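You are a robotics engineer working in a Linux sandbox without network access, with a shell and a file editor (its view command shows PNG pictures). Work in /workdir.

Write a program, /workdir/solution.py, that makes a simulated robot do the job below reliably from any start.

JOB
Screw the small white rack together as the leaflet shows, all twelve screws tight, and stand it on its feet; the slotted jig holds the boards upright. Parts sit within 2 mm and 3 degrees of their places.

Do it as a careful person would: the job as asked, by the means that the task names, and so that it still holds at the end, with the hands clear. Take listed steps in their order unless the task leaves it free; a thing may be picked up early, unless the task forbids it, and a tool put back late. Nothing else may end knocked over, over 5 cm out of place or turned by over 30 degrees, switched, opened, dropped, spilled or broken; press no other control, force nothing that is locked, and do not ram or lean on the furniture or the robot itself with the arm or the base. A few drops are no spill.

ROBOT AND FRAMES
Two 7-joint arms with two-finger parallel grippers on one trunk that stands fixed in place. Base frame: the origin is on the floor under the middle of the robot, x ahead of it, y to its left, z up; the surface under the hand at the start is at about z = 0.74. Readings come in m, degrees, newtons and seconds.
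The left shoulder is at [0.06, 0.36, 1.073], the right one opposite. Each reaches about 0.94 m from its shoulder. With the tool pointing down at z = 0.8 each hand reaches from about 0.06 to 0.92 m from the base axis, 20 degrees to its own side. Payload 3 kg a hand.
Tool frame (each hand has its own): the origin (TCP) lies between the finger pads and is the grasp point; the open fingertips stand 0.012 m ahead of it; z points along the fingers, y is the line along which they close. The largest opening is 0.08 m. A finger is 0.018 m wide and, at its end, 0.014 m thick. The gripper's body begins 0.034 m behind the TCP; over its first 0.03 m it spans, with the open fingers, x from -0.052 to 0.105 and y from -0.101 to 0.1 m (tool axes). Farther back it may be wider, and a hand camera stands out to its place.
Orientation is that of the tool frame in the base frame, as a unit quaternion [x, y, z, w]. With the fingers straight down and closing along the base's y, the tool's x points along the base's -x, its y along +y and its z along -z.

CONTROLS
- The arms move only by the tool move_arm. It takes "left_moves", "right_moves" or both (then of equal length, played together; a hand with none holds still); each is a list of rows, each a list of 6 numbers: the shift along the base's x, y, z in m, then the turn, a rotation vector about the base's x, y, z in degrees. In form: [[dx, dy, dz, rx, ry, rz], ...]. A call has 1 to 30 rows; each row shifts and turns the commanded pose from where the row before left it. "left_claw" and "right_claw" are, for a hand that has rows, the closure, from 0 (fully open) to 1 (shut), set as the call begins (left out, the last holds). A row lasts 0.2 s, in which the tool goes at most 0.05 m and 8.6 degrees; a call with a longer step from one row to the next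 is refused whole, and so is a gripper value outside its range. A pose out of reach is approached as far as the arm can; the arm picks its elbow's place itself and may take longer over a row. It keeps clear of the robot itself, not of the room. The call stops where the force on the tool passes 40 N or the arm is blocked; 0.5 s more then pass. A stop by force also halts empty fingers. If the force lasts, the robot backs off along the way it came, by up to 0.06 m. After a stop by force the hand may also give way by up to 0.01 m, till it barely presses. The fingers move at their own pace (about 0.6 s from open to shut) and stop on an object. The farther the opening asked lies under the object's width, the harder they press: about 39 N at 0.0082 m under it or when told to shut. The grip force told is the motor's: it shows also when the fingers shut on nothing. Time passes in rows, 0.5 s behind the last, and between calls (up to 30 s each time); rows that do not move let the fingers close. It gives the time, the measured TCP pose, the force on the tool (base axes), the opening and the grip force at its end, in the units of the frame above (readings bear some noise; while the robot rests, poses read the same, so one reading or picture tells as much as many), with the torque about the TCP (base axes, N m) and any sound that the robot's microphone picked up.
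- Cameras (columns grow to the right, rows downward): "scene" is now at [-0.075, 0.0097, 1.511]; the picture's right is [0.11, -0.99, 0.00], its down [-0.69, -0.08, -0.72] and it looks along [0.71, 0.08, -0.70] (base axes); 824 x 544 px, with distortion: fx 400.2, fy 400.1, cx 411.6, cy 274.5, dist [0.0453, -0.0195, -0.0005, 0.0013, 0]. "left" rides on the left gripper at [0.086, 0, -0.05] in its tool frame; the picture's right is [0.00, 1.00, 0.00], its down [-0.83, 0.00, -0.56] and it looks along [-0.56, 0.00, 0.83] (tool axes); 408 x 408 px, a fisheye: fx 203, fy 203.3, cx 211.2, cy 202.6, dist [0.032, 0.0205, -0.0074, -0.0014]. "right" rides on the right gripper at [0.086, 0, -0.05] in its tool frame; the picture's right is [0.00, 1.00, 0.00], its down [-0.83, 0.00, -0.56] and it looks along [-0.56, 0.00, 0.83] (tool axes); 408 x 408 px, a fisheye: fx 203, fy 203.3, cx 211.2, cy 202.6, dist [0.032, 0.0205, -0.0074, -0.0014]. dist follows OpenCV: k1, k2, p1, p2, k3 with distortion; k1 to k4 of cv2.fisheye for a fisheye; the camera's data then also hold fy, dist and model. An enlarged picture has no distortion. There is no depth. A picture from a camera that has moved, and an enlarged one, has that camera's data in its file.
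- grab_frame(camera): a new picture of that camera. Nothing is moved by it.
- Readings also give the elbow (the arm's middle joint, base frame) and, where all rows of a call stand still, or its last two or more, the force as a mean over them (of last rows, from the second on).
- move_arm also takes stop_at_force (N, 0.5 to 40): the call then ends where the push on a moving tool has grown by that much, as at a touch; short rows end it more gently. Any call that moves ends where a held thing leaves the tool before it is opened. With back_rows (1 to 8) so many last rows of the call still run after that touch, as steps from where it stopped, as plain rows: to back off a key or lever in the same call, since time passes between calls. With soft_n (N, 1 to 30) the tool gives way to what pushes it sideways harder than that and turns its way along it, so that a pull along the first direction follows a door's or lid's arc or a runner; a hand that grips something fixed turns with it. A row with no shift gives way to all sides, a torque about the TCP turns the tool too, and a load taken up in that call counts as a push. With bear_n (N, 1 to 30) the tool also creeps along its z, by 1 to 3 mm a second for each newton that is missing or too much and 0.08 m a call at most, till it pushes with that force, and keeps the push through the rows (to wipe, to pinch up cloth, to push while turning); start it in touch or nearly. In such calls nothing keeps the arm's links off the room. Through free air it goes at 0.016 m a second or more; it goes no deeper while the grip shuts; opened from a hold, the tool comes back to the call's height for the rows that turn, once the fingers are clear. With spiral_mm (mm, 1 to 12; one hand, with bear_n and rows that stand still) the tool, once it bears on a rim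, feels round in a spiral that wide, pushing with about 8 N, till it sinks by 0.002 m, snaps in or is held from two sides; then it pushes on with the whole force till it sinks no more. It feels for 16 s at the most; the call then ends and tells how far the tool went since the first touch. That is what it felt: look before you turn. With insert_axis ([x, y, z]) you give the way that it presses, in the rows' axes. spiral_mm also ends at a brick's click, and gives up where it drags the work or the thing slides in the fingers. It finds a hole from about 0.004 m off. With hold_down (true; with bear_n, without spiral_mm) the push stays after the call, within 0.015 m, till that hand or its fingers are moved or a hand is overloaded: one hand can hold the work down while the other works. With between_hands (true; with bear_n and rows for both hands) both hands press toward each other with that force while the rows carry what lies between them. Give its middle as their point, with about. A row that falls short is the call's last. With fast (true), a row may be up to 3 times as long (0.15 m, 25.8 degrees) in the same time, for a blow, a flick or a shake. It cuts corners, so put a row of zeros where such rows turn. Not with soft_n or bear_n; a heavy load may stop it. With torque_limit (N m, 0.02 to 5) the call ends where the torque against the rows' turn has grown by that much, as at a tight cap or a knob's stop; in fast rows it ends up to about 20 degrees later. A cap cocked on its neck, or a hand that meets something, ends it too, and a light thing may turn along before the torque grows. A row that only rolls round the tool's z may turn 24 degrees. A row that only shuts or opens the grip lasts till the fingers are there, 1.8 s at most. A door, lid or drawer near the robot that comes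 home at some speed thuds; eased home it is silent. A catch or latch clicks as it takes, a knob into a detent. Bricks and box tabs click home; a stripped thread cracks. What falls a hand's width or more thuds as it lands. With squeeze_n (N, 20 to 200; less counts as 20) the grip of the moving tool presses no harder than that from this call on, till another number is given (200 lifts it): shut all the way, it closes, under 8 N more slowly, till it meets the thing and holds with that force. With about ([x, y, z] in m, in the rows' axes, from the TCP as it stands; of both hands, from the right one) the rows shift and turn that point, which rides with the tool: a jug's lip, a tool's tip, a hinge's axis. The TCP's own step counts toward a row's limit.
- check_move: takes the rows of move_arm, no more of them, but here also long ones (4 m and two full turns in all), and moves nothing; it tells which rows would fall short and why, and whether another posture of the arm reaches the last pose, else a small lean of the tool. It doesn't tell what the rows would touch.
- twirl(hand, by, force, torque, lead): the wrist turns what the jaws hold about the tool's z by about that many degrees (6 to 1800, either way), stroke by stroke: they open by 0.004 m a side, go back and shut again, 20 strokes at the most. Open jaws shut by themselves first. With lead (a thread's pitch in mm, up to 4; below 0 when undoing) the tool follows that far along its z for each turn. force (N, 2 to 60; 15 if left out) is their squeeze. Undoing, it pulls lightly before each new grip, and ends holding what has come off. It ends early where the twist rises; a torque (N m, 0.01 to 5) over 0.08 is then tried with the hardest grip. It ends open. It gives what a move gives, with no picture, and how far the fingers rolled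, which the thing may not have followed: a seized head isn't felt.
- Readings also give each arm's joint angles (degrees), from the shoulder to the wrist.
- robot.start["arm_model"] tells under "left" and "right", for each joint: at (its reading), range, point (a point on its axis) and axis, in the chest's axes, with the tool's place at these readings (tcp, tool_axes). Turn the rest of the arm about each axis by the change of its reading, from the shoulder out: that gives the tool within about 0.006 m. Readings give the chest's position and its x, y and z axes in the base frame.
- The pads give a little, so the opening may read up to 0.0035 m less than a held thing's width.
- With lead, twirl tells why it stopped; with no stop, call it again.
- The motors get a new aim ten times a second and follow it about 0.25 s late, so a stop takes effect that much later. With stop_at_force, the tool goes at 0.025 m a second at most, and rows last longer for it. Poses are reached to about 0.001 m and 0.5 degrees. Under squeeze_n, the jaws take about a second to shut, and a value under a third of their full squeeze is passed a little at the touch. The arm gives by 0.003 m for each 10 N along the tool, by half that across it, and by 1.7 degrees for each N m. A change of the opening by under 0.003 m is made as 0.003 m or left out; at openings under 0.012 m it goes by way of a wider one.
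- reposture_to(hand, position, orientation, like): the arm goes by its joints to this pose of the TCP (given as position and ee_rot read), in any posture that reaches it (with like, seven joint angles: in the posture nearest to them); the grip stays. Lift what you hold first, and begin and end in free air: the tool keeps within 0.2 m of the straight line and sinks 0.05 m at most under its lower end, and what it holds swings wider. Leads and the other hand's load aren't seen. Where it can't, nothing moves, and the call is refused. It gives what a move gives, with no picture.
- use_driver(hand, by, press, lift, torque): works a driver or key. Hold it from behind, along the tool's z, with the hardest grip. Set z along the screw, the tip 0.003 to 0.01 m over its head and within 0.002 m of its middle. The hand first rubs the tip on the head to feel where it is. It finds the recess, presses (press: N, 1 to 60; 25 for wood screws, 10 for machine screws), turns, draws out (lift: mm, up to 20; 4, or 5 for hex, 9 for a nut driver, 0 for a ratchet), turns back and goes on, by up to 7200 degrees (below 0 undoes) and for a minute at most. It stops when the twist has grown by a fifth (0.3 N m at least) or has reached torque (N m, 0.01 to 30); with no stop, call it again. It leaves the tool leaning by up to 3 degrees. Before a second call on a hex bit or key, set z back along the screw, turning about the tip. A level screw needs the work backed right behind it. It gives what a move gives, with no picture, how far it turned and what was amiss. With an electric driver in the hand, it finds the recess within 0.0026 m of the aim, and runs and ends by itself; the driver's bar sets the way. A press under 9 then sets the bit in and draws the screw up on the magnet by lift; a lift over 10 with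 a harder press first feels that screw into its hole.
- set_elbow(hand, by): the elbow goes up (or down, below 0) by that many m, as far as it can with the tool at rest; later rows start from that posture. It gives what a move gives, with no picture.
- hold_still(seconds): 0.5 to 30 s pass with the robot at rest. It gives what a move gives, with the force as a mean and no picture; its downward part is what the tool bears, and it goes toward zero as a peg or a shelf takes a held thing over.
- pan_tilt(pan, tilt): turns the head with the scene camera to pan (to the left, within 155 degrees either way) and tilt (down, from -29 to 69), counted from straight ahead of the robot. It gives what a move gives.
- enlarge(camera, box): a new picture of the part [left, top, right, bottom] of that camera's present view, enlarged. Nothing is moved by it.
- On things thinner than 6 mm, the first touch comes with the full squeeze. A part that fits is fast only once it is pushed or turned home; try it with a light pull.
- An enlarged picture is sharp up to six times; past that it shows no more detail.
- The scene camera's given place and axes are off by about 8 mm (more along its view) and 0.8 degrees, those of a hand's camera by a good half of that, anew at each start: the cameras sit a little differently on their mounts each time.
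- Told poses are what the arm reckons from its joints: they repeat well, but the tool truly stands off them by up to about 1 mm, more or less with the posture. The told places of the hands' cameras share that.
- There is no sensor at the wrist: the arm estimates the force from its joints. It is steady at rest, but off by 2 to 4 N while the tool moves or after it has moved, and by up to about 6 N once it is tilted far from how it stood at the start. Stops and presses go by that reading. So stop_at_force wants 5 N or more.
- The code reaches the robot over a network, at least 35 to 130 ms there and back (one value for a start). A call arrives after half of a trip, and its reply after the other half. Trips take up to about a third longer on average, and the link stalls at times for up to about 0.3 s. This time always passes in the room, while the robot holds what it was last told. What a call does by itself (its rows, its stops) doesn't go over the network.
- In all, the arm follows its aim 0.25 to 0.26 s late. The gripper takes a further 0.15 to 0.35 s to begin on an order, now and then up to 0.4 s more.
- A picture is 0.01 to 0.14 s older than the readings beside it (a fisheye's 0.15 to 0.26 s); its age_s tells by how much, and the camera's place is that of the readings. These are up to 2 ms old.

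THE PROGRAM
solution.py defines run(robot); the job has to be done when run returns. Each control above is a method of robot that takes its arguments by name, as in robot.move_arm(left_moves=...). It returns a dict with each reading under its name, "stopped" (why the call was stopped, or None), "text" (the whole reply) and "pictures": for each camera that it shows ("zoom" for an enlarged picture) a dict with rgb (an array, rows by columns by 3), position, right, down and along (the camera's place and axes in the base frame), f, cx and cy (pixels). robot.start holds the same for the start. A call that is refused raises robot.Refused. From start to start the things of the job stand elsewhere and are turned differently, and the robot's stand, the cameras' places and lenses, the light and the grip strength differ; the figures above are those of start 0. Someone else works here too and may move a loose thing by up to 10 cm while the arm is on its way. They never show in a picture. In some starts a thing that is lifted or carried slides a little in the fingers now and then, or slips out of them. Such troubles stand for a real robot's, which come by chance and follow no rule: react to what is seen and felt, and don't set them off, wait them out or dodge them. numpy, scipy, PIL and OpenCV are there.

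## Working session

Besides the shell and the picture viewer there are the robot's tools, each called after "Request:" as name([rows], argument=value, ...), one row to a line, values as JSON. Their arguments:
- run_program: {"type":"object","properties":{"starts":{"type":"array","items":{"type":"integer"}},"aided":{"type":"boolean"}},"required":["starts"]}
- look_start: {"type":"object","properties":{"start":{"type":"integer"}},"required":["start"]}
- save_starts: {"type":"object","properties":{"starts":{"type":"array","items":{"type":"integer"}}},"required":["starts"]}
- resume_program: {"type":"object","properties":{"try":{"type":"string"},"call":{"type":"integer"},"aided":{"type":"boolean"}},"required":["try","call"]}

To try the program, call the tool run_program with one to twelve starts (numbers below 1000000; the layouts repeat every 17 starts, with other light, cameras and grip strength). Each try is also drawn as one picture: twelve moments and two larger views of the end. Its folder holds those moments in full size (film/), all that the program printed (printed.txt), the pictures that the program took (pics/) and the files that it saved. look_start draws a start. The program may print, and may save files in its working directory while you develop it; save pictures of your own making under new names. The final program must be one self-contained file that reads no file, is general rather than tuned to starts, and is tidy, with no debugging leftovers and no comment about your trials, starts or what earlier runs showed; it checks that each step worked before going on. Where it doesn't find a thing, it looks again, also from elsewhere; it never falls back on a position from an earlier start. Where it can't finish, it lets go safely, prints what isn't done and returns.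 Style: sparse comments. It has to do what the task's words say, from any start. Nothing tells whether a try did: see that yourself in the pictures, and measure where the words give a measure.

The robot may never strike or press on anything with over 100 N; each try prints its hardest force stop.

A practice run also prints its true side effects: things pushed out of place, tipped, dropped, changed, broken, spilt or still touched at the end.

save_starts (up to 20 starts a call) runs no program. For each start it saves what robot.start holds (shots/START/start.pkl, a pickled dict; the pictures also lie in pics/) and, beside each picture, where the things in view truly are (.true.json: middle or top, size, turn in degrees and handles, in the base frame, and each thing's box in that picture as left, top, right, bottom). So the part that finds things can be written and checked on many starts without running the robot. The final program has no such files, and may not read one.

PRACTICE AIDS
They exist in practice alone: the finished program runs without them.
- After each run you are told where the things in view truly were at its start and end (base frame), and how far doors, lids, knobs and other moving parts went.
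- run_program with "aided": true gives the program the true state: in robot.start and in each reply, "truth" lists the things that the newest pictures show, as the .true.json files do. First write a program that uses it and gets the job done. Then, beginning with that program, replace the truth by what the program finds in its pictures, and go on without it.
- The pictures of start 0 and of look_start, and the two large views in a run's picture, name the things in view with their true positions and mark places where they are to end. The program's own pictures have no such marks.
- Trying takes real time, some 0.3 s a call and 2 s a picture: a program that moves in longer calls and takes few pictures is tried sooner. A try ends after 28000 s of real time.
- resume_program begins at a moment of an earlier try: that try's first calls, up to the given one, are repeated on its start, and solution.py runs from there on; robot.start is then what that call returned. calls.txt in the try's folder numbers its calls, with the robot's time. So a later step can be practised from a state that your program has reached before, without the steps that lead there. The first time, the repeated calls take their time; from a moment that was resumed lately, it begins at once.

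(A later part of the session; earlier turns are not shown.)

```bash
cd /workdir; cat src/d_shapes.py src/e_find.py src/e_screws.py
```

```text
# ---------------------------------------------------------------- the things

THICK = 0.014
BOARD_LENGTH, BOARD_WIDTH = 0.17, 0.095
PITCH = 0.1
JIG_HEIGHT, SLOT_DEPTH, SLOT_RIM = 0.04, 0.032, 0.0176
CLEATS = 0.018
PLATE, BLOCK, STAND = 0.008, 0.028, 0.07
DRIVER_HOLE = np.array([0.093, 0.045, PLATE])
HAND_DRIVER = Boxes([(0.088, 0.098), (-0.05, -0.04), (STAND, 0.1)], [(0.08, 0.107), (-0.058, -0.032), (0.095, 0.12)],
                    [(0.076, 0.112), (-0.063, -0.027), (0.115, 0.202)])
SCREW_LENGTH, HEAD_RADIUS, SHANK_RADIUS = 0.03, 0.00385, 0.00175
COUNTERSINK, PILOT = 0.0042, 0.0015
HOLES = np.array([(u, v, 0) for u in (-PITCH, 0, PITCH) for v in (-0.028, 0.028)])


def loop(corners, z=0.0, closed=True):
    """Edges on an upward face, in the form of Boxes.edges."""
    corners = [np.array([*c, z]) for c in corners]
    return np.array([[a, b, Z, Z] for a, b in zip(corners, corners[1:] + corners[:closed])])


def line(a, b):
    return loop([a, b], closed=False)


def rectangle(x, y, z=0.0):
    return loop([(x[0], y[0]), (x[1], y[0]), (x[1], y[1]), (x[0], y[1])], z)


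class Shape:
    """solid: for clearance; outline and stripes (light or dark): to search by; edges and holes: to measure by."""

    def __init__(self, name, solid, outline=np.zeros((0, 4, 3)), edges=None, stripes=None, holes=(), radius=0.0):
        self.name, self.solid, self.outline, self.edges = name, solid, outline, edges
        self.holes, self.radius = np.reshape(holes, (-1, 3)), radius
        self.cues = [('edge', outline[:, :2])] + [(kind, lines[:, :2]) for kind, lines in (stripes or {}).items()]
        if len(holes):
            self.cues.append(('spot', np.stack([self.holes, self.holes + X * 1e-3], 1)))


class Thing:
    def __init__(self, shape, pose):
        self.shape, self.pose = shape, pose

    @property
    def solid(self):
        return self.shape.solid.at(self.pose)

    def corners(self, margin=0.01):
        return self.solid.grown(margin).corners()


def frame_shape(name, hand):
    """Origin on the outer face over the middle rung, x toward the top; the round corner is at y of sign `hand`."""
    def rail(inset):
        side, top, radius = 0.0625 - inset, 0.175 - inset, 0.05 - inset
        arc = [(0.125 + radius * np.sin(a), hand * (0.0125 + radius * np.cos(a))) for a in np.linspace(0, np.pi / 2, 7)]
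        return loop([(-0.132, hand * side), *arc, (top, -hand * side), (-0.132, -hand * side)], closed=False)

    rungs = [line((u + side, -0.0485), (u + side, 0.0485)) for u in (-PITCH, 0, PITCH) for side in (-0.008, 0.008)]
    outline = np.vstack([rail(0), rail(THICK), *rungs])
    depth = (-THICK, 0)
    solid = Boxes([(-0.135, 0.175), (0.0485, 0.0625), depth], [(-0.135, 0.175), (-0.0625, -0.0485), depth],
                  [(0.135, 0.175), (-0.0625, 0.0625), depth],
                  *([(u - 0.008, u + 0.008), (-0.0485, 0.0485), depth] for u in (-PITCH, 0, PITCH)))
    return Shape(name, solid, outline, outline, {'light': rail(THICK / 2)}, HOLES, COUNTERSINK)


def board_shape(name, places):
    """Boards on their long edge, origin in the middle, x along them."""
    length, top = (-BOARD_LENGTH / 2, BOARD_LENGTH / 2), BOARD_WIDTH / 2
    across = [(y - THICK / 2, y + THICK / 2) for y in places]
    solid = Boxes(*([length, y, (-top, top)] for y in across))
    tops = np.vstack([loop([(length[0], y), (length[1], y)], top, False) for y in places])
    return Shape(name, solid, np.vstack([rectangle(length, y, top) for y in across]), solid.edges(), {'light': tops})


def shelves_shape():
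    """The standing boards in the axes of a frame on them, origin in the middle of their upper ends."""
    across, wide = [(u - THICK / 2, u + THICK / 2) for u in (-PITCH, 0, PITCH)], (-BOARD_WIDTH / 2, BOARD_WIDTH / 2)
    edges = Boxes(*([u, wide, (-0.08, 0)] for u in across)).edges()
    shape = Shape('boards', Boxes(*([u, wide, (-BOARD_LENGTH, 0)] for u in across)),
                  np.vstack([rectangle(u, wide) for u in across]), edges[edges[:, :2, 2].max(1) > -0.01])
    shape.holes, shape.radius = HOLES, PILOT
    return shape


def jig_shape():
    """Origin in the middle of the top, slots along x."""
    solid = Boxes([(-0.06, 0.06), (-0.135, 0.135), (-JIG_HEIGHT, 0)])
    slots = np.vstack([rectangle((-0.049, 0.049), (y - 0.0085, y + 0.0085)) for y in (-PITCH, 0, PITCH)])
    shade = np.vstack([line((-0.045, y), (0.045, y)) for y in (-PITCH, 0, PITCH)])
    outline = np.vstack([rectangle((-0.06, 0.06), (-0.135, 0.135)), slots])
    return Shape('jig', solid, outline, outline, {'dark': shade})


def holder_shape():
    """Origin on the table under the middle, x toward the drivers."""
    block, stand = [(-0.1375, -0.0025), (-0.09, 0.09)], [(0.061, 0.125), (-0.08, 0.08)]
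    solid = Boxes([(-0.145, 0.145), (-0.09, 0.09), (0, PLATE)], [*block, (PLATE, BLOCK)], [*stand, (PLATE, STAND)])
    holes = [(-0.07 + 0.045 * i, 0.045 * j, BLOCK) for i in (-1, 0, 1) for j in (-1.5, -0.5, 0.5, 1.5)]
    around = np.array([-0.005, 0.005])
    return Shape('holder', solid, np.vstack([rectangle(*block, BLOCK), rectangle(*stand, STAND)]), solid.edges(),
                 {'orange': rectangle(DRIVER_HOLE[0] + around, DRIVER_HOLE[1] + around, 0.17)}, holes, 0.00225)


def driver_shape():
    """The electric driver, origin at the tip of its bit, z toward the handle."""
    body = Boxes([(-0.021, 0.021), (-0.021, 0.021), (0.112, 0.22)])
    way_bar = Boxes([(-0.033, 0.022), (-0.008, 0.008), (0.094, 0.111)])
    solid = body + way_bar + Boxes([(-0.017, 0.017)] * 2 + [(0.084, 0.112)], [(-0.004, 0.004)] * 2 + [(0, 0.084)])
    return Shape('driver', solid, rectangle((-0.021, 0.021), (-0.021, 0.021), 0.22), body.edges(),
                 {'orange': rectangle((-0.012, 0.012), (-0.012, 0.012), 0.22)})


FRAMES = frame_shape('first frame', -1), frame_shape('second frame', 1)
BOARD, BOARDS = board_shape('board', [0]), board_shape('boards', [-0.05, 0, 0.05])
SHELVES, JIG, HOLDER, DRIVER = shelves_shape(), jig_shape(), holder_shape(), driver_shape()
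SCREW = Shape('screw', Boxes([(-HEAD_RADIUS, HEAD_RADIUS)] * 2 + [(-0.003, 0)],
                             [(-SHANK_RADIUS, SHANK_RADIUS)] * 2 + [(-SCREW_LENGTH, -0.003)]))
LADDER = Shape('frame', Boxes(), FRAMES[0].outline[abs(FRAMES[0].outline[:, :2, 0]).max(1) < 0.135], None,
               {'light': np.vstack([line((-0.13, v), (0.13, v)) for v in (-0.0555, 0.0555)])}, HOLES)


# ---------------------------------------------------------------- finding and measuring

def cue_map(kind, views, points):
    """How clearly each point of a plane shows an edge (as a doubled angle), a stripe, a spot or orange."""
    pitch = np.linalg.norm(points[0, 1] - points[0, 0])
    total, count = np.zeros(points.shape[:2] + (2,), np.float32), np.zeros(points.shape[:2], np.float32)
    for view in views:
        plan, seen = view.plan(points), view.sees(points, 6)
        if kind == 'edge':
            plan = cv2.GaussianBlur(plan, (0, 0), 0.7)
            gx, gy = (cv2.Sobel(plan, cv2.CV_32F, *order, scale=1 / 8) for order in ((1, 0), (0, 1)))
            xx, yy, xy = (gx * gx).sum(2), (gy * gy).sum(2), (gx * gy).sum(2)
            total += np.dstack([xx - yy, 2 * xy]) * (seen / (xx + yy + 0.07 ** 2))[..., None]
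        elif kind == 'orange':
            total[..., 0] += np.clip((plan[..., 0] - plan[..., 1] - 0.45) / 0.15, 0, 1) * seen
        else:
            window = np.ones((2 * int((0.007 if kind == 'spot' else 0.017) / pitch) + 1,) * 2, np.uint8)
            if kind == 'light':
                relief = cv2.morphologyEx(plan[..., 2], cv2.MORPH_TOPHAT, window)
            else:
                relief = cv2.morphologyEx(plan.mean(2), cv2.MORPH_BLACKHAT, window)
            total[..., 0] += np.minimum(relief / 0.4, 1) * seen
        count += seen
    return total / np.maximum(count, 1)[..., None]


def stencil(kind, lines, side):
    """The pattern that lines (in pixels from the middle) leave on a cue map, less its surroundings."""
    image = np.zeros((2 * side + 1, 2 * side + 1, 2), np.float32)
    for a, b in lines:
        length = np.linalg.norm(b - a)
        x, y = np.round(np.linspace(a, b, 1 + int(2 * length))[:, :2] + side).astype(int).T
        value = -level(2 * heading(b - a)) if kind == 'edge' else X
        np.add.at(image, (y, x), value[:2] * length / len(x))
    blur = {'edge': 3.5, 'spot': 3.5, 'orange': 30}.get(kind, 7)
    return cv2.GaussianBlur(image, (0, 0), 0.8) - 0.8 * cv2.GaussianBlur(image, (0, 0), blur)


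def search(shape, views, centre, half, yaws, pitch=0.002, count=1):
    """The best flat poses, with their scores, of a shape whose origin is near `centre`, at that height."""
    side = int(np.linalg.norm(shape.outline[:, :2, :2], axis=2).max() / pitch) + 12
    layers = []
    for kind, lines in shape.cues:
        weight = pitch / np.linalg.norm(lines[:, 1] - lines[:, 0], axis=1).sum() / len(shape.cues)
        for z in np.unique(lines[:, 0, 2]):
            points = grid(Pose(centre + Z * z), np.add(half, side * pitch), pitch)
            layers.append((kind, lines[lines[:, 0, 2] == z] / pitch, cue_map(kind, views, points) * weight))
    best = turns = None
    for yaw in yaws:
        score = sum(cv2.matchTemplate(np.float32(cues), stencil(kind, lines @ spin(Z * yaw).T, side), cv2.TM_CCORR)
                    for kind, lines, cues in layers)
        if best is None:
            best, turns = score, np.full(score.shape, float(yaw))
        turns[score > best] = yaw
        best = np.maximum(best, score)
    found = []
    for _ in range(count):
        row, column = np.unravel_index(best.argmax(), best.shape)
        x, y = centre[:2] + (np.array([column, row]) - (np.array(best.shape[::-1]) - 1) / 2) * pitch
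        found.append((Pose.flat(x, y, centre[2], turns[row, column]), float(best[row, column])))
        cv2.circle(best, (int(column), int(row)), int(0.06 / pitch), -1, -1)
    return found


def locate(shape, views, centre, half, yaw=0, turn=90, count=3):
    """A coarse search, then a fine one at the likeliest places; gives poses and scores, the best first."""
    rough = search(shape, views, centre, half, yaw + np.arange(-turn, turn + 1, 4.0), 0.004, count)
    fine = [search(shape, views, pose.p, (0.01, 0.01), pose.yaw + np.array([-3, -1, 1, 3]))[0] for pose, _ in rough]
    return sorted(fine, key=lambda found: -found[1])


def identify_frame(views, pose):
    """Which frame has its holes at the pose, and its pose the right way round."""
    def likeness(choice):
        rail = choice[0].cues[1][1]
        points = np.linspace(rail[:, 0], rail[:, 1], 200).reshape(-1, 3)
        points = choice[1](points[points[:, 0] > 0.14])
        tones = [view.sample(view.project(points[view.sees(points)])[None])[0, :, 2]
                 for view in views if view.sees(points).any()]
        return np.mean(np.concatenate(tones)) if tones else 0.0

    return max(itertools.product(FRAMES, (pose, pose.turned(spin(Z * 180)))), key=likeness)


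def edge_marks(view, shape, pose, reach, cover=Boxes(), spacing=0.004):
    """Points of the shape's visible edges, with the edge found beside each in the picture."""
    eye = pose.local(view.pose.p)
    points, ways = [], []
    for a, b, *normals in shape.edges:
        if max(unit(eye - (a + b) / 2) @ normal for normal in normals) > 0.03:
            count = max(1, int(np.linalg.norm(b - a) / spacing))
            points.append(a + (b - a) * (np.arange(count)[:, None] + 0.5) / count)
            ways.append(np.tile(unit(b - a), (count, 1)))
    return trace(view, pose, np.vstack(points), np.vstack(ways), reach, shape.solid.at(pose) + cover)


def trace(view, pose, points, ways, reach, cover, dark=False):
    """Find the edges that run along `ways` beside the points; with `dark`, those that are dark on one given side."""
    keep = view.sees(pose(points), 5) & ~cover.hide(view.pose.p, pose(points))
    if not keep.any():
        return None
    points, ways = points[keep], ways[keep]
    pixels, scale = view.project(pose(points)), view.scale(pose(points))
    along = unit(view.project(pose(points + ways * 1e-3)) - pixels)
    across = along[:, ::-1] * [-1, 1]
    span = np.maximum(reach * scale, 2.5)
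    offsets = np.linspace(-1.25, 1.25, 41) * span[:, None]
    line = pixels[:, None] + offsets[..., None] * across[:, None]
    half = np.maximum(span / 16, 0.8)[:, None, None] * across[:, None]
    slope = sum(view.sample(line + side + half) - view.sample(line + side - half)
                for side in (along[:, None] * k for k in (-2, -1, 0, 1, 2))) / 5
    slope = np.maximum(slope.mean(2), 0) if dark else np.linalg.norm(slope, axis=2)
    peak = 1 + (slope * np.exp(-0.7 * (offsets / span[:, None]) ** 2))[:, 1:-1].argmax(1)
    rows = np.arange(len(peak))
    left, top, right = (slope[rows, peak + k] for k in (-1, 0, 1))
    shift = offsets[rows, peak] + span / 16 * np.clip((right - left) / (4 * top - 2 * left - 2 * right + 1e-9), -1, 1)
    weight = np.clip(top / 0.2, 0, 1) * (top > 0.05)
    return points, pixels + shift[:, None] * across, across / scale[:, None], weight


def find_hole(view, pose, radius, reach):
    """The pixel of the middle of a dark disc near the origin of a pose, on its xy plane, or None."""
    pitch = radius / 8
    points = grid(pose, reach + 2 * radius, pitch)
    if not view.sees(pose(np.array([[1, 0, 0], [-1, 0, 0], [0, 1, 0], [0, -1, 0]]) * radius * 1.3)).all():
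        return None
    plan = view.plan(points).mean(2)
    y, x = np.mgrid[-14:15, -14:15]
    distance = np.hypot(x, y)
    inner, outer = distance < 7.5, (distance > 9) & (distance < 13)
    match = cv2.matchTemplate(plan, np.float32(outer / outer.sum() - inner / inner.sum()), cv2.TM_CCORR)
    _, contrast, _, place = cv2.minMaxLoc(match)
    if contrast < 0.3:
        return None
    middle = np.array(place) + 14.0
    light = np.exp(plan)
    angles = np.linspace(0, 2 * np.pi, 40, endpoint=False)
    spokes, radii = np.c_[np.cos(angles), np.sin(angles)], np.linspace(4, 12, 33)
    for _ in range(2):
        profile = view.sample(middle + spokes[:, None] * radii[:, None], light)
        slope = np.maximum(np.diff(profile, axis=1), 0) ** 2 + 1e-9
        rim = slope @ (radii[1:] + radii[:-1]) / 2 / slope.sum(1)
        circle = least_squares(lambda v: spokes @ v[:2] + v[2] - rim, [0, 0, 8], loss='cauchy', f_scale=0.3)
        middle = middle + circle.x[:2]
    if abs(circle.x[2] - 8) > 2 or np.median(abs(circle.fun)) > 0.6:
        return None
    return view.project(pose([*((middle - (np.array(plan.shape) - 1) / 2) * pitch), 0]))


def hole_marks(view, shape, pose, reach, cover=Boxes()):
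    """Like edge_marks, two marks for each hole that shows."""
    marks = []
    for hole in shape.holes[~cover.hide(view.pose.p, pose(shape.holes))]:
        pixel = find_hole(view, pose @ Pose(hole), shape.radius, reach)
        if pixel is not None:
            marks += [(hole, pixel, axis / view.scale(pose(hole)), 1.0) for axis in np.eye(2)]
    return tuple(map(np.array, zip(*marks))) if marks else None


def misfit(view, marks, pose):
    points, pixels, across, _ = marks
    return ((view.project(pose(points)) - pixels) * across).sum(1)


def freedom(pose, shifts=(), turns=()):
    """Unit steps of a pose along and about directions of the base frame."""
    return np.array([np.r_[way @ pose.R * 1e-3, 0, 0, 0] for way in shifts]
                    + [np.r_[0, 0, 0, way @ pose.R * 0.5] for way in turns])


FREE = np.diag([1e-3] * 3 + [0.5] * 3)
FLAT, LEVEL = FREE[[0, 1, 5]], FREE[[0, 1, 2, 5]]


def refine(shape, views, pose, free=FLAT, reaches=(0.006, 0.003, 0.0015, 0.001), marker=edge_marks, cover=Boxes()):
    """Fit the pose to the pictures; gives it with the share of marks that agree, and the number of their points."""
    share, agreed = 0.0, 0
    for reach in reaches:
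        seen = [(view, marks) for view in views if (marks := marker(view, shape, pose, reach, cover))]
        if not seen:
            return pose, 0.0, 0
        weight = np.concatenate([marks[3] for _, marks in seen])

        def errors(change):
            moved = pose.nudged(change @ free)
            return np.r_[np.concatenate([misfit(view, marks, moved) for view, marks in seen]) * weight / reach,
                         change * 2e-5 / reach]

        fit = least_squares(errors, np.zeros(len(free)), loss='cauchy', f_scale=0.25, max_nfev=12)
        pose = pose.nudged(fit.x @ free)
        good = (weight > 0) & (abs(fit.fun[:len(weight)]) < 0.5 * weight)
        share, agreed = good.mean(), len(np.unique(np.vstack([marks[0] for _, marks in seen])[good], axis=0))
    return pose, share, agreed


# ---------------------------------------------------------------- seeing screws

TIP = np.array([0, 0, -SCREW_LENGTH])


def screw_at(head, tip):
    return Pose(head, spin_between(Z, np.subtract(head, tip) + 1e-9))


def screw_marks(view, shape, pose, reach, cover=Boxes()):
    """Marks on a screw's silhouette: the rim of the head, both sides of the shank and the tip."""
    eye = unit(pose.local(view.pose.p))
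    side = unit(np.cross(Z, eye) + 1e-9)
    far = np.cross(Z, side) * np.sign(eye[2])
    points, outward = [], []
    for angle in np.radians(np.arange(-75, 76, 15)):
        spoke = far * np.cos(angle) + side * np.sin(angle)
        normal = np.cross(eye, np.cross(Z, spoke))
        points.append(spoke * HEAD_RADIUS - Z * 0.0005 * (eye[2] < 0))
        outward.append(normal * np.sign(normal @ (spoke + Z * 0.3)))
    slant = np.sqrt(1 - eye[2] ** 2)
    for depth, sign in itertools.product(np.arange(0.005, 0.026, 0.002), (-1, 1)):
        if depth * slant > HEAD_RADIUS * abs(eye[2]) + 0.001:
            points.append(side * sign * SHANK_RADIUS - Z * depth)
            outward.append(side * sign)
    if slant > 0.4:
        points += [TIP + Z * 0.0005] * 2
        outward += [eye * eye[2] - Z] * 2
    return trace(view, pose, np.array(points), unit(np.cross(outward, -eye)), reach, cover, dark=True)


def darkness(view, points, pitch):
    plan = view.plan(points).mean(2)
    window = cv2.getStructuringElement(cv2.MORPH_ELLIPSE, (int(0.011 / pitch) | 1,) * 2)
    return np.clip((cv2.morphologyEx(plan, cv2.MORPH_BLACKHAT, window) - 0.15) / 0.5, 0, 1)


def screw_stencil(yaw, pitch):
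    """A lying screw from above with its head in the middle, less its surroundings."""
    side = int(0.036 / pitch)
    y, x = np.mgrid[-side:side + 1, -side:side + 1] * pitch
    along, across = np.moveaxis(np.dstack([x, y]) @ spin(Z * yaw)[:2, :2], 2, 0)
    radius = np.interp(along, [-0.0008, 0, 0.001, 0.004, 0.025, SCREW_LENGTH],
                       [-1e-3, HEAD_RADIUS, HEAD_RADIUS, SHANK_RADIUS, SHANK_RADIUS, 0], right=-1e-3)
    body = np.float32(np.clip((radius - abs(across)) / pitch + 0.5, 0, 1) * (1 + (along < 0.004)))
    return (body - 0.7 * cv2.GaussianBlur(body, (0, 0), 0.002 / pitch)) / body.sum()


def lying_screws(views, centre, half, cover, pitch=0.0008):
    """Likely poses of screws that lie on the level of `centre`, with their scores."""
    points = grid(Pose(centre + Z * 0.0027), np.add(half, 0.036), pitch)
    total, count = np.zeros((2,) + points.shape[:2], np.float32)
    for view in views:
        hidden = cover.hide(view.pose.p, points[::3, ::3].reshape(-1, 3)).reshape(points[::3, ::3].shape[:2])
        seen = view.sees(points, 4) & ~np.kron(hidden, np.ones((3, 3), bool))[:len(points), :points.shape[1]]
        total += darkness(view, points, pitch) * seen
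        count += seen
    yaws = np.arange(0, 360, 7.5)
    scores = np.array([cv2.matchTemplate(total / np.maximum(count, 1), screw_stencil(yaw, pitch), cv2.TM_CCORR)
                       for yaw in yaws])
    best = scores.max(0)
    side = (len(points) - len(best)) // 2
    found = []
    for row, column in zip(*np.nonzero((best > 0.25) & (best >= cv2.dilate(best, np.ones((7, 7)))))):
        head, way = points[row + side, column + side], level(yaws[scores[:, row, column].argmax()])
        found.append((screw_at(head + Z * 0.001, head + way * SCREW_LENGTH - Z * 0.002), best[row, column]))
    return found


def likeness(views, pose, cover=Boxes(), unseen=0.0):
    """How much darker than their surroundings the parts of a screw at this pose are, from 0 to 1."""
    total, count = np.zeros((2, 10))
    for view in views:
        eye = unit(pose.local(view.pose.p))
        side, slant = unit(np.cross(Z, eye) + 1e-9), max(np.sqrt(1 - eye[2] ** 2), 0.3)
        pairs = [(sign * side * inner - Z * depth, sign * side * outer - Z * depth) for sign in (-1, 1)
                 for depth, inner, outer in ((0.0007, 0.0027, 0.0055), (0.009, 0, 0.0034), (0.016, 0, 0.0034), (0.024, 0, 0.003))]
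        pairs += [(-Z * 0.001, Z * (HEAD_RADIUS * abs(eye[2]) + 0.002) / slant), (TIP + Z * 0.004, TIP - Z * 0.003 / slant)]
        points = pose(np.array(pairs))
        seen = (view.sees(points) & ~cover.hide(view.pose.p, points[:, 0])[:, None]).all(1)
        tones = view.sample(view.project(points)).mean(2)
        total += np.clip((tones[:, 1] - tones[:, 0]) / 0.45, 0, 1) * seen
        count += seen
    weight = np.array([2, 1, 1, 1, 2, 1, 1, 1, 2, 2])
    return np.where(count > 0, total / np.maximum(count, 1), unseen) @ weight / weight.sum()


def fit_screw(views, pose, cover=Boxes(), free=FREE[:5], reaches=(0.003, 0.0015, 0.0008), unseen=0.0):
    """The pose that fits the views best, with its likeness."""
    near = [view for view in views if view.sees(pose(TIP / 2))]
    fitted = refine(SCREW, near, pose, free, reaches, screw_marks, cover)[0]
    return fitted, likeness(near, fitted, cover, unseen) * (fitted.apart(pose)[0] < 0.012)


def overlap(screw, other):
    """The share of a screw's length that runs inside another."""
    distances = np.linalg.norm(screw(np.linspace(0, TIP, 11))[:, None] - other(np.linspace(0, TIP, 31)), axis=2)
    return (distances.min(1) < 0.003).mean()


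def head_shows(views, head, cover=Boxes()):
    """How clearly the dark head of an upright screw shows at a place, from 0 to 1."""
    spokes = np.array([level(yaw) for yaw in range(0, 360, 20)])
    shares = []
    for view in views:
        if view.sees(head + spokes * 0.007).all() and not cover.hide(view.pose.p, head[None])[0]:
            inner, outer = view.sample(view.project(head + spokes * np.array([0.0022, 0.0065])[:, None, None])).mean(2)
            shares.append((np.median(outer) - inner > 0.35).mean())
    return np.mean(shares) if shares else 0.0
```

```bash
cd /workdir; cat src/f_bench.py src/g_stock.py
```

```text
# ---------------------------------------------------------------- the bench

def viewpoint(target, yaw, tilt, ahead, distance):
    """The tool pose whose camera has the target `ahead` degrees before the tool's axis."""
    return Pose.holding(CAMERA.p + spin(-Y * ahead) @ Z * distance, target, attitude(yaw, tilt))


class Bench:
    """The robot, what is known of the things, and moves that keep clear of them."""

    def __init__(self, robot):
        self.robot, self.state = robot, robot.start
        self.lens = dict(robot.start['pictures'])
        self.left, self.right = Arm(self, 'left'), Arm(self, 'right')
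        self.scene_fix = Pose()
        self.table, self.table_front = 0.74, 0.4
        self.things = []

    def call(self, name, **arguments):
        try:
            reply = getattr(self.robot, name)(**arguments)
        except self.robot.Refused as refusal:
            raise Trouble(f'{name} was refused: {refusal}') from None
        if 'left_position' in reply:
            self.state = reply
        return reply

    def enlarge(self, camera, pixels, pad):
        size = np.array(self.lens[camera]['rgb'].shape[1::-1], float)
        low, high = np.clip(pixels.min(0) - pad, 0, size), np.clip(pixels.max(0) + pad, 0, size)
        half = size / 2 * np.clip(((high - low) / size).max(), 1 / 6, 1)
        middle = np.clip((low + high) / 2, half, size - half)
        box = [int(round(v)) for v in (*(middle - half), *(middle + half))]
        return self.call('enlarge', camera=camera, box=box)['pictures']['zoom']

    def scene(self, points):
        lens = self.lens['scene']
        local = (np.reshape(points, (-1, 3)) - lens['position']) @ np.c_[lens['right'], lens['down'], lens['along']]
        view = View(self.enlarge('scene', np.array([lens['cx'], lens['cy']]) + lens['f'] * local[:, :2] / local[:, 2:], 8))
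        view.pose = view.pose @ self.scene_fix
        return view

    def overview(self):
        return [self.scene([(x, y, self.table + 0.04) for x in (0.5, 1.0) for y in span])
                for span in ((-0.1, 0.68), (-0.6, 0.18))]

    def obstacles(self, without=()):
        boxes = Boxes([(self.table_front - 0.01, 1.5), (-0.9, 0.9), (self.table - 0.04, self.table)])
        for thing in self.things:
            if thing not in (*without, self.left.held, self.right.held):
                boxes += thing.solid
        return boxes

    def other(self, arm):
        return self.left if arm is self.right else self.right

    def room(self, arm, poses, boxes, width=None, start=None):
        """The least gap along the poses, from the joints `start` or in easy postures; -1 where the arm can't follow."""
        least, last = 1.0, start
        for pose in poses:
            joints = arm.links.easy(pose) if start is None else arm.links.nearest(pose, last)
            if joints is None or last is not None and abs(joints - last).max() > 45:
                return -1.0
            last = joints
            least = min(least, (arm.hand(pose, width) + arm.links.boxes(joints)).gap(boxes))
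            if least < -0.005:
                break
        return least

    def headroom(self, arm, pose, boxes, width=None):
        """The least gap of the hand and arm on their way straight down to a pose."""
        column = [pose + Z * z for z in np.arange(0, 0.2, 0.015)]
        hands = sum((arm.hand(above, width, load=False) for above in column), Boxes())
        return min(hands.gap(boxes), self.room(arm, column[::4], boxes, width))

    def route(self, arm, start, goal, width=None, margin=0.01, without=()):
        """Poses that lead up, across and down to the goal, as low as is clear; or None."""
        boxes = self.obstacles(without) + self.other(arm).body()
        ends = [arm.links.easy(pose, 0) for pose in (start, goal)]
        if ends[1] is None:
            return None
        halfway = arm.links.frames((ends[0] + ends[1]) / 2)[-1] if ends[0] is not None else None
        for back, z in itertools.product((0, 0.08, 0.16), [0, *np.arange(self.table + 0.04, 1.25, 0.025)]):
            up, down = (pose.at_height(max(z, pose.p[2])) for pose in (start, goal))
            if z and z < min(start.p[2], goal.p[2]):
                continue
            way = [up, down]
            if back or halfway is not None and abs(ends[0] - ends[1])[6] > 100:
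                R = halfway.R if halfway is not None else goal.R
                way.insert(1, Pose((up.p + down.p) / 2 - X * back, R))
            across = [pose for a, b in zip(way, way[1:]) for pose in a.toward(b, 0.025, 10)]
            if self.room(arm, [up] + across, boxes, width) >= margin:
                return [pose for pose, before in zip(way + [goal], [start] + way) if max(pose.apart(before)) > 1e-4]
        return None

    def swing(self, arm, goal, margin=0.02):
        """Go by the joints, from and to as low above the ends as is clear, for a change of posture."""
        boxes = self.obstacles() + self.other(arm).body()
        for rise, drop in sorted(itertools.product(np.arange(0, 0.25, 0.04), repeat=2), key=sum):
            up, down = arm.aim + Z * rise, goal + Z * drop
            first, last = arm.links.nearest(up, arm.joints), arm.links.easy(down)
            if last is None:
                last = next(iter(arm.links.roomy(down)), None)
            if first is None or last is None:
                continue
            if all((arm.hand(arm.links.frames(joints)[-1]) + arm.links.boxes(joints)).gap(boxes) > margin
                   for joints in np.linspace(first, last, 25)):
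                if rise:
                    arm.move(up)
                arm.reposture(down, last)
                return
        raise Trouble(f'no clear way for the {arm.side} hand')

    def travel(self, arm, goal, width=None, margin=0.01, without=(), **options):
        arm.raise_elbow()
        way = None if arm.flipped else self.route(arm, arm.aim, goal, max(arm.width, width or 0), margin, without)
        if way is None:
            self.swing(arm, goal)
        arm.move(*way or [goal], width=width, **options)
        if arm.told.apart(goal)[0] > 0.002:
            arm.aim = arm.told
            arm.move(goal, **options)

    def park(self, arm):
        place = Pose((0.42, 0.52 if arm is self.left else -0.44, 1.06), attitude())
        if arm.aim.apart(place)[0] > 0.01:
            self.travel(arm, place)

    def take_stance(self, arm, target, stance, width=None):
        """Bring the camera to a stance (yaw, tilt, ahead, distance, sideways) toward the target, if it can get there."""
        yaw, tilt, ahead, distance, sideways = stance
        bearing = heading(target - arm.links.shoulder) / 2
        for more in (0, 8, 16):
            pose = viewpoint(target, bearing + yaw, tilt + more, ahead, distance) + level(bearing + 90) * sideways
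            if self.room(arm, [pose], self.obstacles() + self.other(arm).body(), OPEN) > 0.02:
                self.travel(arm, pose, width, 0.02, rest=2)
                return True
        return False

    def survey(self, arm, target, points, stances, width=None):
        views = [arm.look(points) for stance in stances if self.take_stance(arm, target, stance, width)]
        if not views:
            raise Trouble(f'the {arm.side} camera cannot get a view')
        return views

    def touch(self, arm, place, yaw):
        """The height at which the shut fingers meet a firm surface near the place."""
        for tilt in (0, 10, 20):
            R = attitude(yaw, tilt)
            above = Pose(place + Z * (0.012 + reach_down(R)), R)
            if arm.links.easy(above - Z * 0.02) is not None:
                break
        self.travel(arm, above + Z * 0.015, width=0)
        arm.move(above, step=0.008, rest=1)
        if not arm.move(above - Z * 0.024, step=0.003, feel=True, stop_at_force=6):
            raise Trouble('nothing was felt where the frame was seen')
        height = arm.exact().p[2] - reach_down(R)
        arm.move(above + Z * 0.03)
        return height

    def calibrate(self, arm, frame):
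        """Find the hand camera's true mount from the holes of a frame and a touch on it; gives the frame's pose."""
        shape = FRAMES[0]
        first = self.survey(arm, frame.p, frame.p + [(x, y, 0) for x in (-0.15, 0.15) for y in (-0.22, 0.22)],
                            [(0, 10, 15, 0.28, 0)])
        frame = locate(LADDER, first, frame.p, (0.11, 0.11), frame.yaw, 32)[0][0]
        views = self.survey(arm, frame.p, frame(HOLES * [1.15, 1.5, 1]), [
            (0, 10, 20, 0.22, 0), (50, 10, 28, 0.26, 0), (0, 15, 20, 0.24, -0.07), (-50, 10, 28, 0.26, 0),
            (0, 15, 20, 0.24, 0.07), (0, -5, 45, 0.32, 0), (0, 25, -5, 0.32, 0), (0, 38, 5, 0.22, 0)])
        seen = [(view, marks) for view in views if (marks := hole_marks(view, shape, frame, 0.018))]
        if len(seen) < 5:
            raise Trouble('too few views of the frame to calibrate on')
        units = np.array([1e-3] * 3 + [0.1] * 3)

        def errors(change, height):
            for view, _ in seen:
                view.pose = view.tool @ CAMERA.nudged(change[:6] * units)
            moved = frame.nudged(change[6:] * units)
            return np.r_[np.concatenate([misfit(view, marks, moved) for view, marks in seen]) * 1e3,
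                         change[:6] * 0.01, change[9:11] * 0.05, [(moved.p[2] - height) * 1e3] * 8 if height else []]

        fit = least_squares(errors, np.zeros(12), loss='soft_l1', f_scale=0.2, args=(None,))
        if np.percentile(abs(fit.fun), 85) > 0.4:
            raise Trouble('the views of the frame disagree')
        middle = frame.nudged(fit.x[6:] * units).p
        height = self.touch(arm, middle, 0)
        self.note('touch', (height - middle[2]) * 1e3)
        if abs(height - middle[2]) > 0.007:
            raise Trouble('the frame is not where it was')
        fit = least_squares(errors, fit.x, loss='soft_l1', f_scale=0.2, args=(height,))
        arm.mount = CAMERA.nudged(fit.x[:6] * units)
        return frame.nudged(fit.x[6:] * units)

    def calibrate_scene(self, frame):
        """Correct the scene camera's pose by a frame whose true pose is known."""
        view = self.scene(frame(HOLES * 1.6))
        marks = hole_marks(view, FRAMES[0], locate(LADDER, [view], frame.p, (0.04, 0.04), frame.yaw, 8, 1)[0][0], 0.01)
        if marks is None or len(marks[0]) < 8:
            return
        told, units = view.pose, np.array([0.008] * 3 + [0.8] * 3)

        def errors(change):
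            view.pose = told.nudged(change * units)
            return np.r_[misfit(view, marks, frame) / 3e-4, change]

        self.scene_fix = self.scene_fix.nudged(least_squares(errors, np.zeros(6), loss='soft_l1', f_scale=3).x * units)

    def persist(self, step, *arguments, tries=4):
        """Do a step, and after a trouble do it again from where things are."""
        for attempt in range(1, tries + 1):
            try:
                return step(*arguments)
            except Trouble as trouble:
                if attempt == tries:
                    raise Failure(trouble) from None
                self.note(f'{trouble}; trying again')

    def note(self, *words):
        print(f'{self.state["t"]:6.1f}', *words, flush=True)


# ---------------------------------------------------------------- taking stock

FROM_ABOVE, FROM_CLOSE, FROM_AFAR = (0, 15, 10, 0.26, 0), (0, 15, -3, 0.17, 0), (0, 20, 10, 0.38, 0)


def block(name, *spans, pose=Pose()):
    return Thing(Shape(name, Boxes(*spans)), pose)


def facing(pose, yaw):
    """Of a symmetric thing's two poses, the one that heads nearer to the yaw."""
    return pose if abs(wrap(pose.yaw - yaw)) <= 90 else pose.turned(spin(Z * 180))


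class Workshop(Bench):
    """Finds the things and keeps track of them."""

    def __init__(self, robot):
        super().__init__(robot)
        self.loose, self.tight, self.jig_home, self.jig_free = [], [], None, False

    def clear_view(self):
        for arm in sorted((self.left, self.right), key=lambda arm: abs(arm.told.p[1])):
            self.park(arm)
        return self.overview()

    def find(self, shape, views, height, turn=90, count=3):
        found = locate(shape, views, np.array([0.75, 0.05, self.table + height]), (0.25, 0.6), turn=turn, count=count)
        if found[0][1] < 0.25:
            raise Trouble(f'cannot find the {shape.name}')
        return [pose for pose, _ in found]

    def find_frames(self, views):
        first, *others = self.find(LADDER, views, 0.02, count=5)
        second = next((pose for pose in others if pose.apart(first)[0] > 0.13), None)
        if second is None:
            raise Trouble('cannot find both frames')
        return sorted((first, second), key=lambda pose: abs(pose.p[1]))

    def find_table_front(self, views, limit):
        """The first long edge of the table top that lies nearer than the limit."""
        points = grid(Pose((limit - 0.1, 0, self.table)), (0.1, 0.35), 0.002)
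        strength = cue_map('edge', views, points)[..., 0].mean(0)
        columns = np.nonzero(strength > 0.6 * strength.max())[0]
        return points[0, columns[-1], 0]

    def calibrate_arm(self, arm):
        top = self.table
        self.things = [block('unknown', [(0.55, 1.1), (-0.5, 0.65), (top, top + 0.11)],
                             [(0.78, 1.1), (-0.45, 0.3), (top, top + 0.23)])]
        views = self.clear_view()
        near, far = self.find_frames(views)
        holder = self.find(HOLDER, views, 0, turn=30)[0]
        self.things = [block('unknown', [(0.5, 1.1), (-0.6, 0.65), (top, top + 0.015)],
                             [(near.p[0] + 0.05, 1.1), (-0.6, 0.65), (top, top + 0.045)],
                             [(0.55, 1.1), (far.p[1] + 0.05, 0.7), (top, top + 0.11)],
                             [(holder.p[0] + 0.04, 1.1), (-0.7, holder.p[1] + 0.1), (top, top + 0.23)])]
        frame = self.calibrate(arm, near)
        self.park(arm)
        return frame

    def calibrate_cameras(self):
        self.call('pan_tilt', pan=0, tilt=45)
        self.lens['scene'] = self.call('grab_frame', camera='scene')['pictures']['scene']
        poses = [self.persist(self.calibrate_arm, arm, tries=6) for arm in (self.left, self.right)]
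        self.table = np.mean([pose.p[2] for pose in poses]) - THICK
        self.calibrate_scene(poses[1])

    def take_stock(self):
        views, top = self.clear_view(), self.table
        self.frames = [Thing(shape, pose.at_height(top + height))
                       for shape, pose, height in zip(FRAMES, self.find_frames(views), (THICK, CLEATS + THICK))]
        self.jig = Thing(JIG, self.find(JIG, views, JIG_HEIGHT)[0])
        self.holder = Thing(HOLDER, self.find(HOLDER, views, 0, turn=30)[0])
        self.driver = Thing(DRIVER, self.holder.pose @ Pose(DRIVER_HOLE))
        self.hand_driver = Thing(Shape('hand driver', HAND_DRIVER), self.holder.pose)
        boards = self.find(BOARDS, views, 0.008 + BOARD_WIDTH / 2)[0]
        self.boards = [Thing(BOARD, boards @ Pose(Y * y)) for y in (-0.05, 0, 0.05)]
        self.table_front = self.find_table_front(views, min(thing.corners(0)[:, 0].min()
                                                            for thing in (self.holder, self.jig)) - 0.02)
        insert = block('insert', [(-0.15, 0.15), (-0.24, 0.1), (-0.056, -0.047)], pose=boards)
        self.things = [*self.frames, self.jig, self.holder, self.driver, self.hand_driver, *self.boards, insert,
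                       self.backdrop(self.jig, 0.5, 0), self.backdrop(self.frames[1], 0.1, 0.3)]
        middle = (self.holder.corners(0)[:, 1].max() + insert.corners(0)[:, 1].min()) / 2
        self.work_place = Pose((self.table_front + 0.085, middle + 0.02, top + JIG_HEIGHT))

    def backdrop(self, thing, right, left):
        """The space behind a thing, where the leaflet leans."""
        x = max(thing.corners(0)[:, 0].max(), self.holder.corners(0)[:, 0].max()) + 0.035
        y = thing.corners(0)[:, 1]
        return block('backdrop', [(0, 0.3), (y.min() - right, y.max() + left), (0, 0.32)],
                     pose=Pose((x, 0, self.table), spin(Y * 20)))

    def others(self, *things):
        return self.obstacles(things)

    def measure(self, thing, pose, views, free, reach, holes=4):
        """How well the views bear out a thing near a pose (0: not at all), and the pose. Holes count before edges."""
        shape, cover, support = thing.shape, self.others(thing), 0
        for arm in (self.left, self.right):
            cover += arm.hand(arm.told, load=arm.held is not thing)
        if shape not in FRAMES or self.loose:
            fitted, share, count = refine(shape, views, pose, free, (reach, 0.003, 0.0015, 0.001), cover=cover)
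            self.note('edges', shape.name, count, round(share, 2), fitted.p.round(4), spin_of(fitted.R).round(2))
            if count >= 30 and share > 0.4:
                support, pose = count, fitted
        if len(shape.holes) and not (shape in FRAMES and self.loose):
            rough = pose if support else refine(shape, views, pose, FLAT, (reach,), hole_marks)[0]
            fitted, share, count = refine(shape, views, rough, free, (0.003, 0.002), hole_marks)
            self.note('holes', shape.name, count, round(share, 2), fitted.p.round(4), spin_of(fitted.R).round(2))
            if count >= holes and share > 0.7:
                support, pose = support + 20 * count, fitted
        return support, pose

    def fit(self, thing, views, free=LEVEL, reach=0.006, holes=4):
        """Update a thing's pose from the views, if they bear it out."""
        support, thing.pose = self.measure(thing, thing.pose, views, free, reach, holes)
        return support > 0

    def glance(self, arm, thing):
        """Close pictures of a thing from where the hand is."""
        if thing.shape in (*FRAMES, SHELVES):
            return [arm.look(thing.pose(rectangle((u - 0.014, u + 0.014), (-0.055, 0.055))[:, 0])) for u in (-PITCH, 0, PITCH)]
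        if thing.shape is JIG:
            return [arm.look(thing.pose(rectangle((-0.065, 0.065), (y - 0.04, y + 0.04))[:, 0])) for y in (-PITCH, 0, PITCH)]
        if thing is arm.held and thing.shape is BOARD:
            return [arm.look(thing.pose(Boxes([span, (-0.012, 0.012), (0.04, 0.055)]).corners()))
                    for span in ((-0.09, -0.03), (0.03, 0.09))]
        return [arm.look(thing.corners(0.015))]

    def check_grip(self, arm, free, turns=(0,)):
        """Measure how the held thing sits in the fingers, in which it may have turned; gives the views."""
        thing = arm.held
        views = self.glance(arm, thing)
        tool = views[0].tool
        support, pose = max((self.measure(thing, tool @ Pose(R=spin(Y * turn)) @ arm.grip, views, free, 0.006) for turn in turns),
                            key=lambda measured: measured[0])
        if support:
            thing.pose, arm.grip = pose, tool.inverse() @ pose
        return views

    def places(self, arm, thing, width):
        """Where a thing may be: where it was, then what the hand's camera and the head's turn up around there."""
        last = thing.pose
        yield last
        for by_hand in (True, False):
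            thing.pose = last
            if by_hand and not self.take_stance(arm, last.p, FROM_AFAR, width):
                continue
            views = [arm.look(thing.corners(0.08))] if by_hand else self.clear_view()
            found = locate(LADDER if thing.shape in FRAMES else thing.shape, views, last.p, (0.13, 0.13), last.yaw, 40)
            measured = [self.measure(thing, facing(pose, last.yaw), views, FLAT, 0.01) for pose, _ in found]
            yield from (pose for _, pose in sorted(measured, key=lambda pair: -pair[0])[:2 if by_hand else 3])
        thing.pose = last

    def sight(self, arm, thing, stance, free=LEVEL, width=None):
        """Measure a thing with the hand's camera, searching for it if it has moved; gives the views."""
        for pose in self.places(arm, thing, width):
            thing.pose = pose
            if self.take_stance(arm, pose.p, stance, width):
                views = self.glance(arm, thing)
                if self.fit(thing, views, free, holes=5):
                    return views
        raise Trouble(f'cannot find the {thing.shape.name} again')
```

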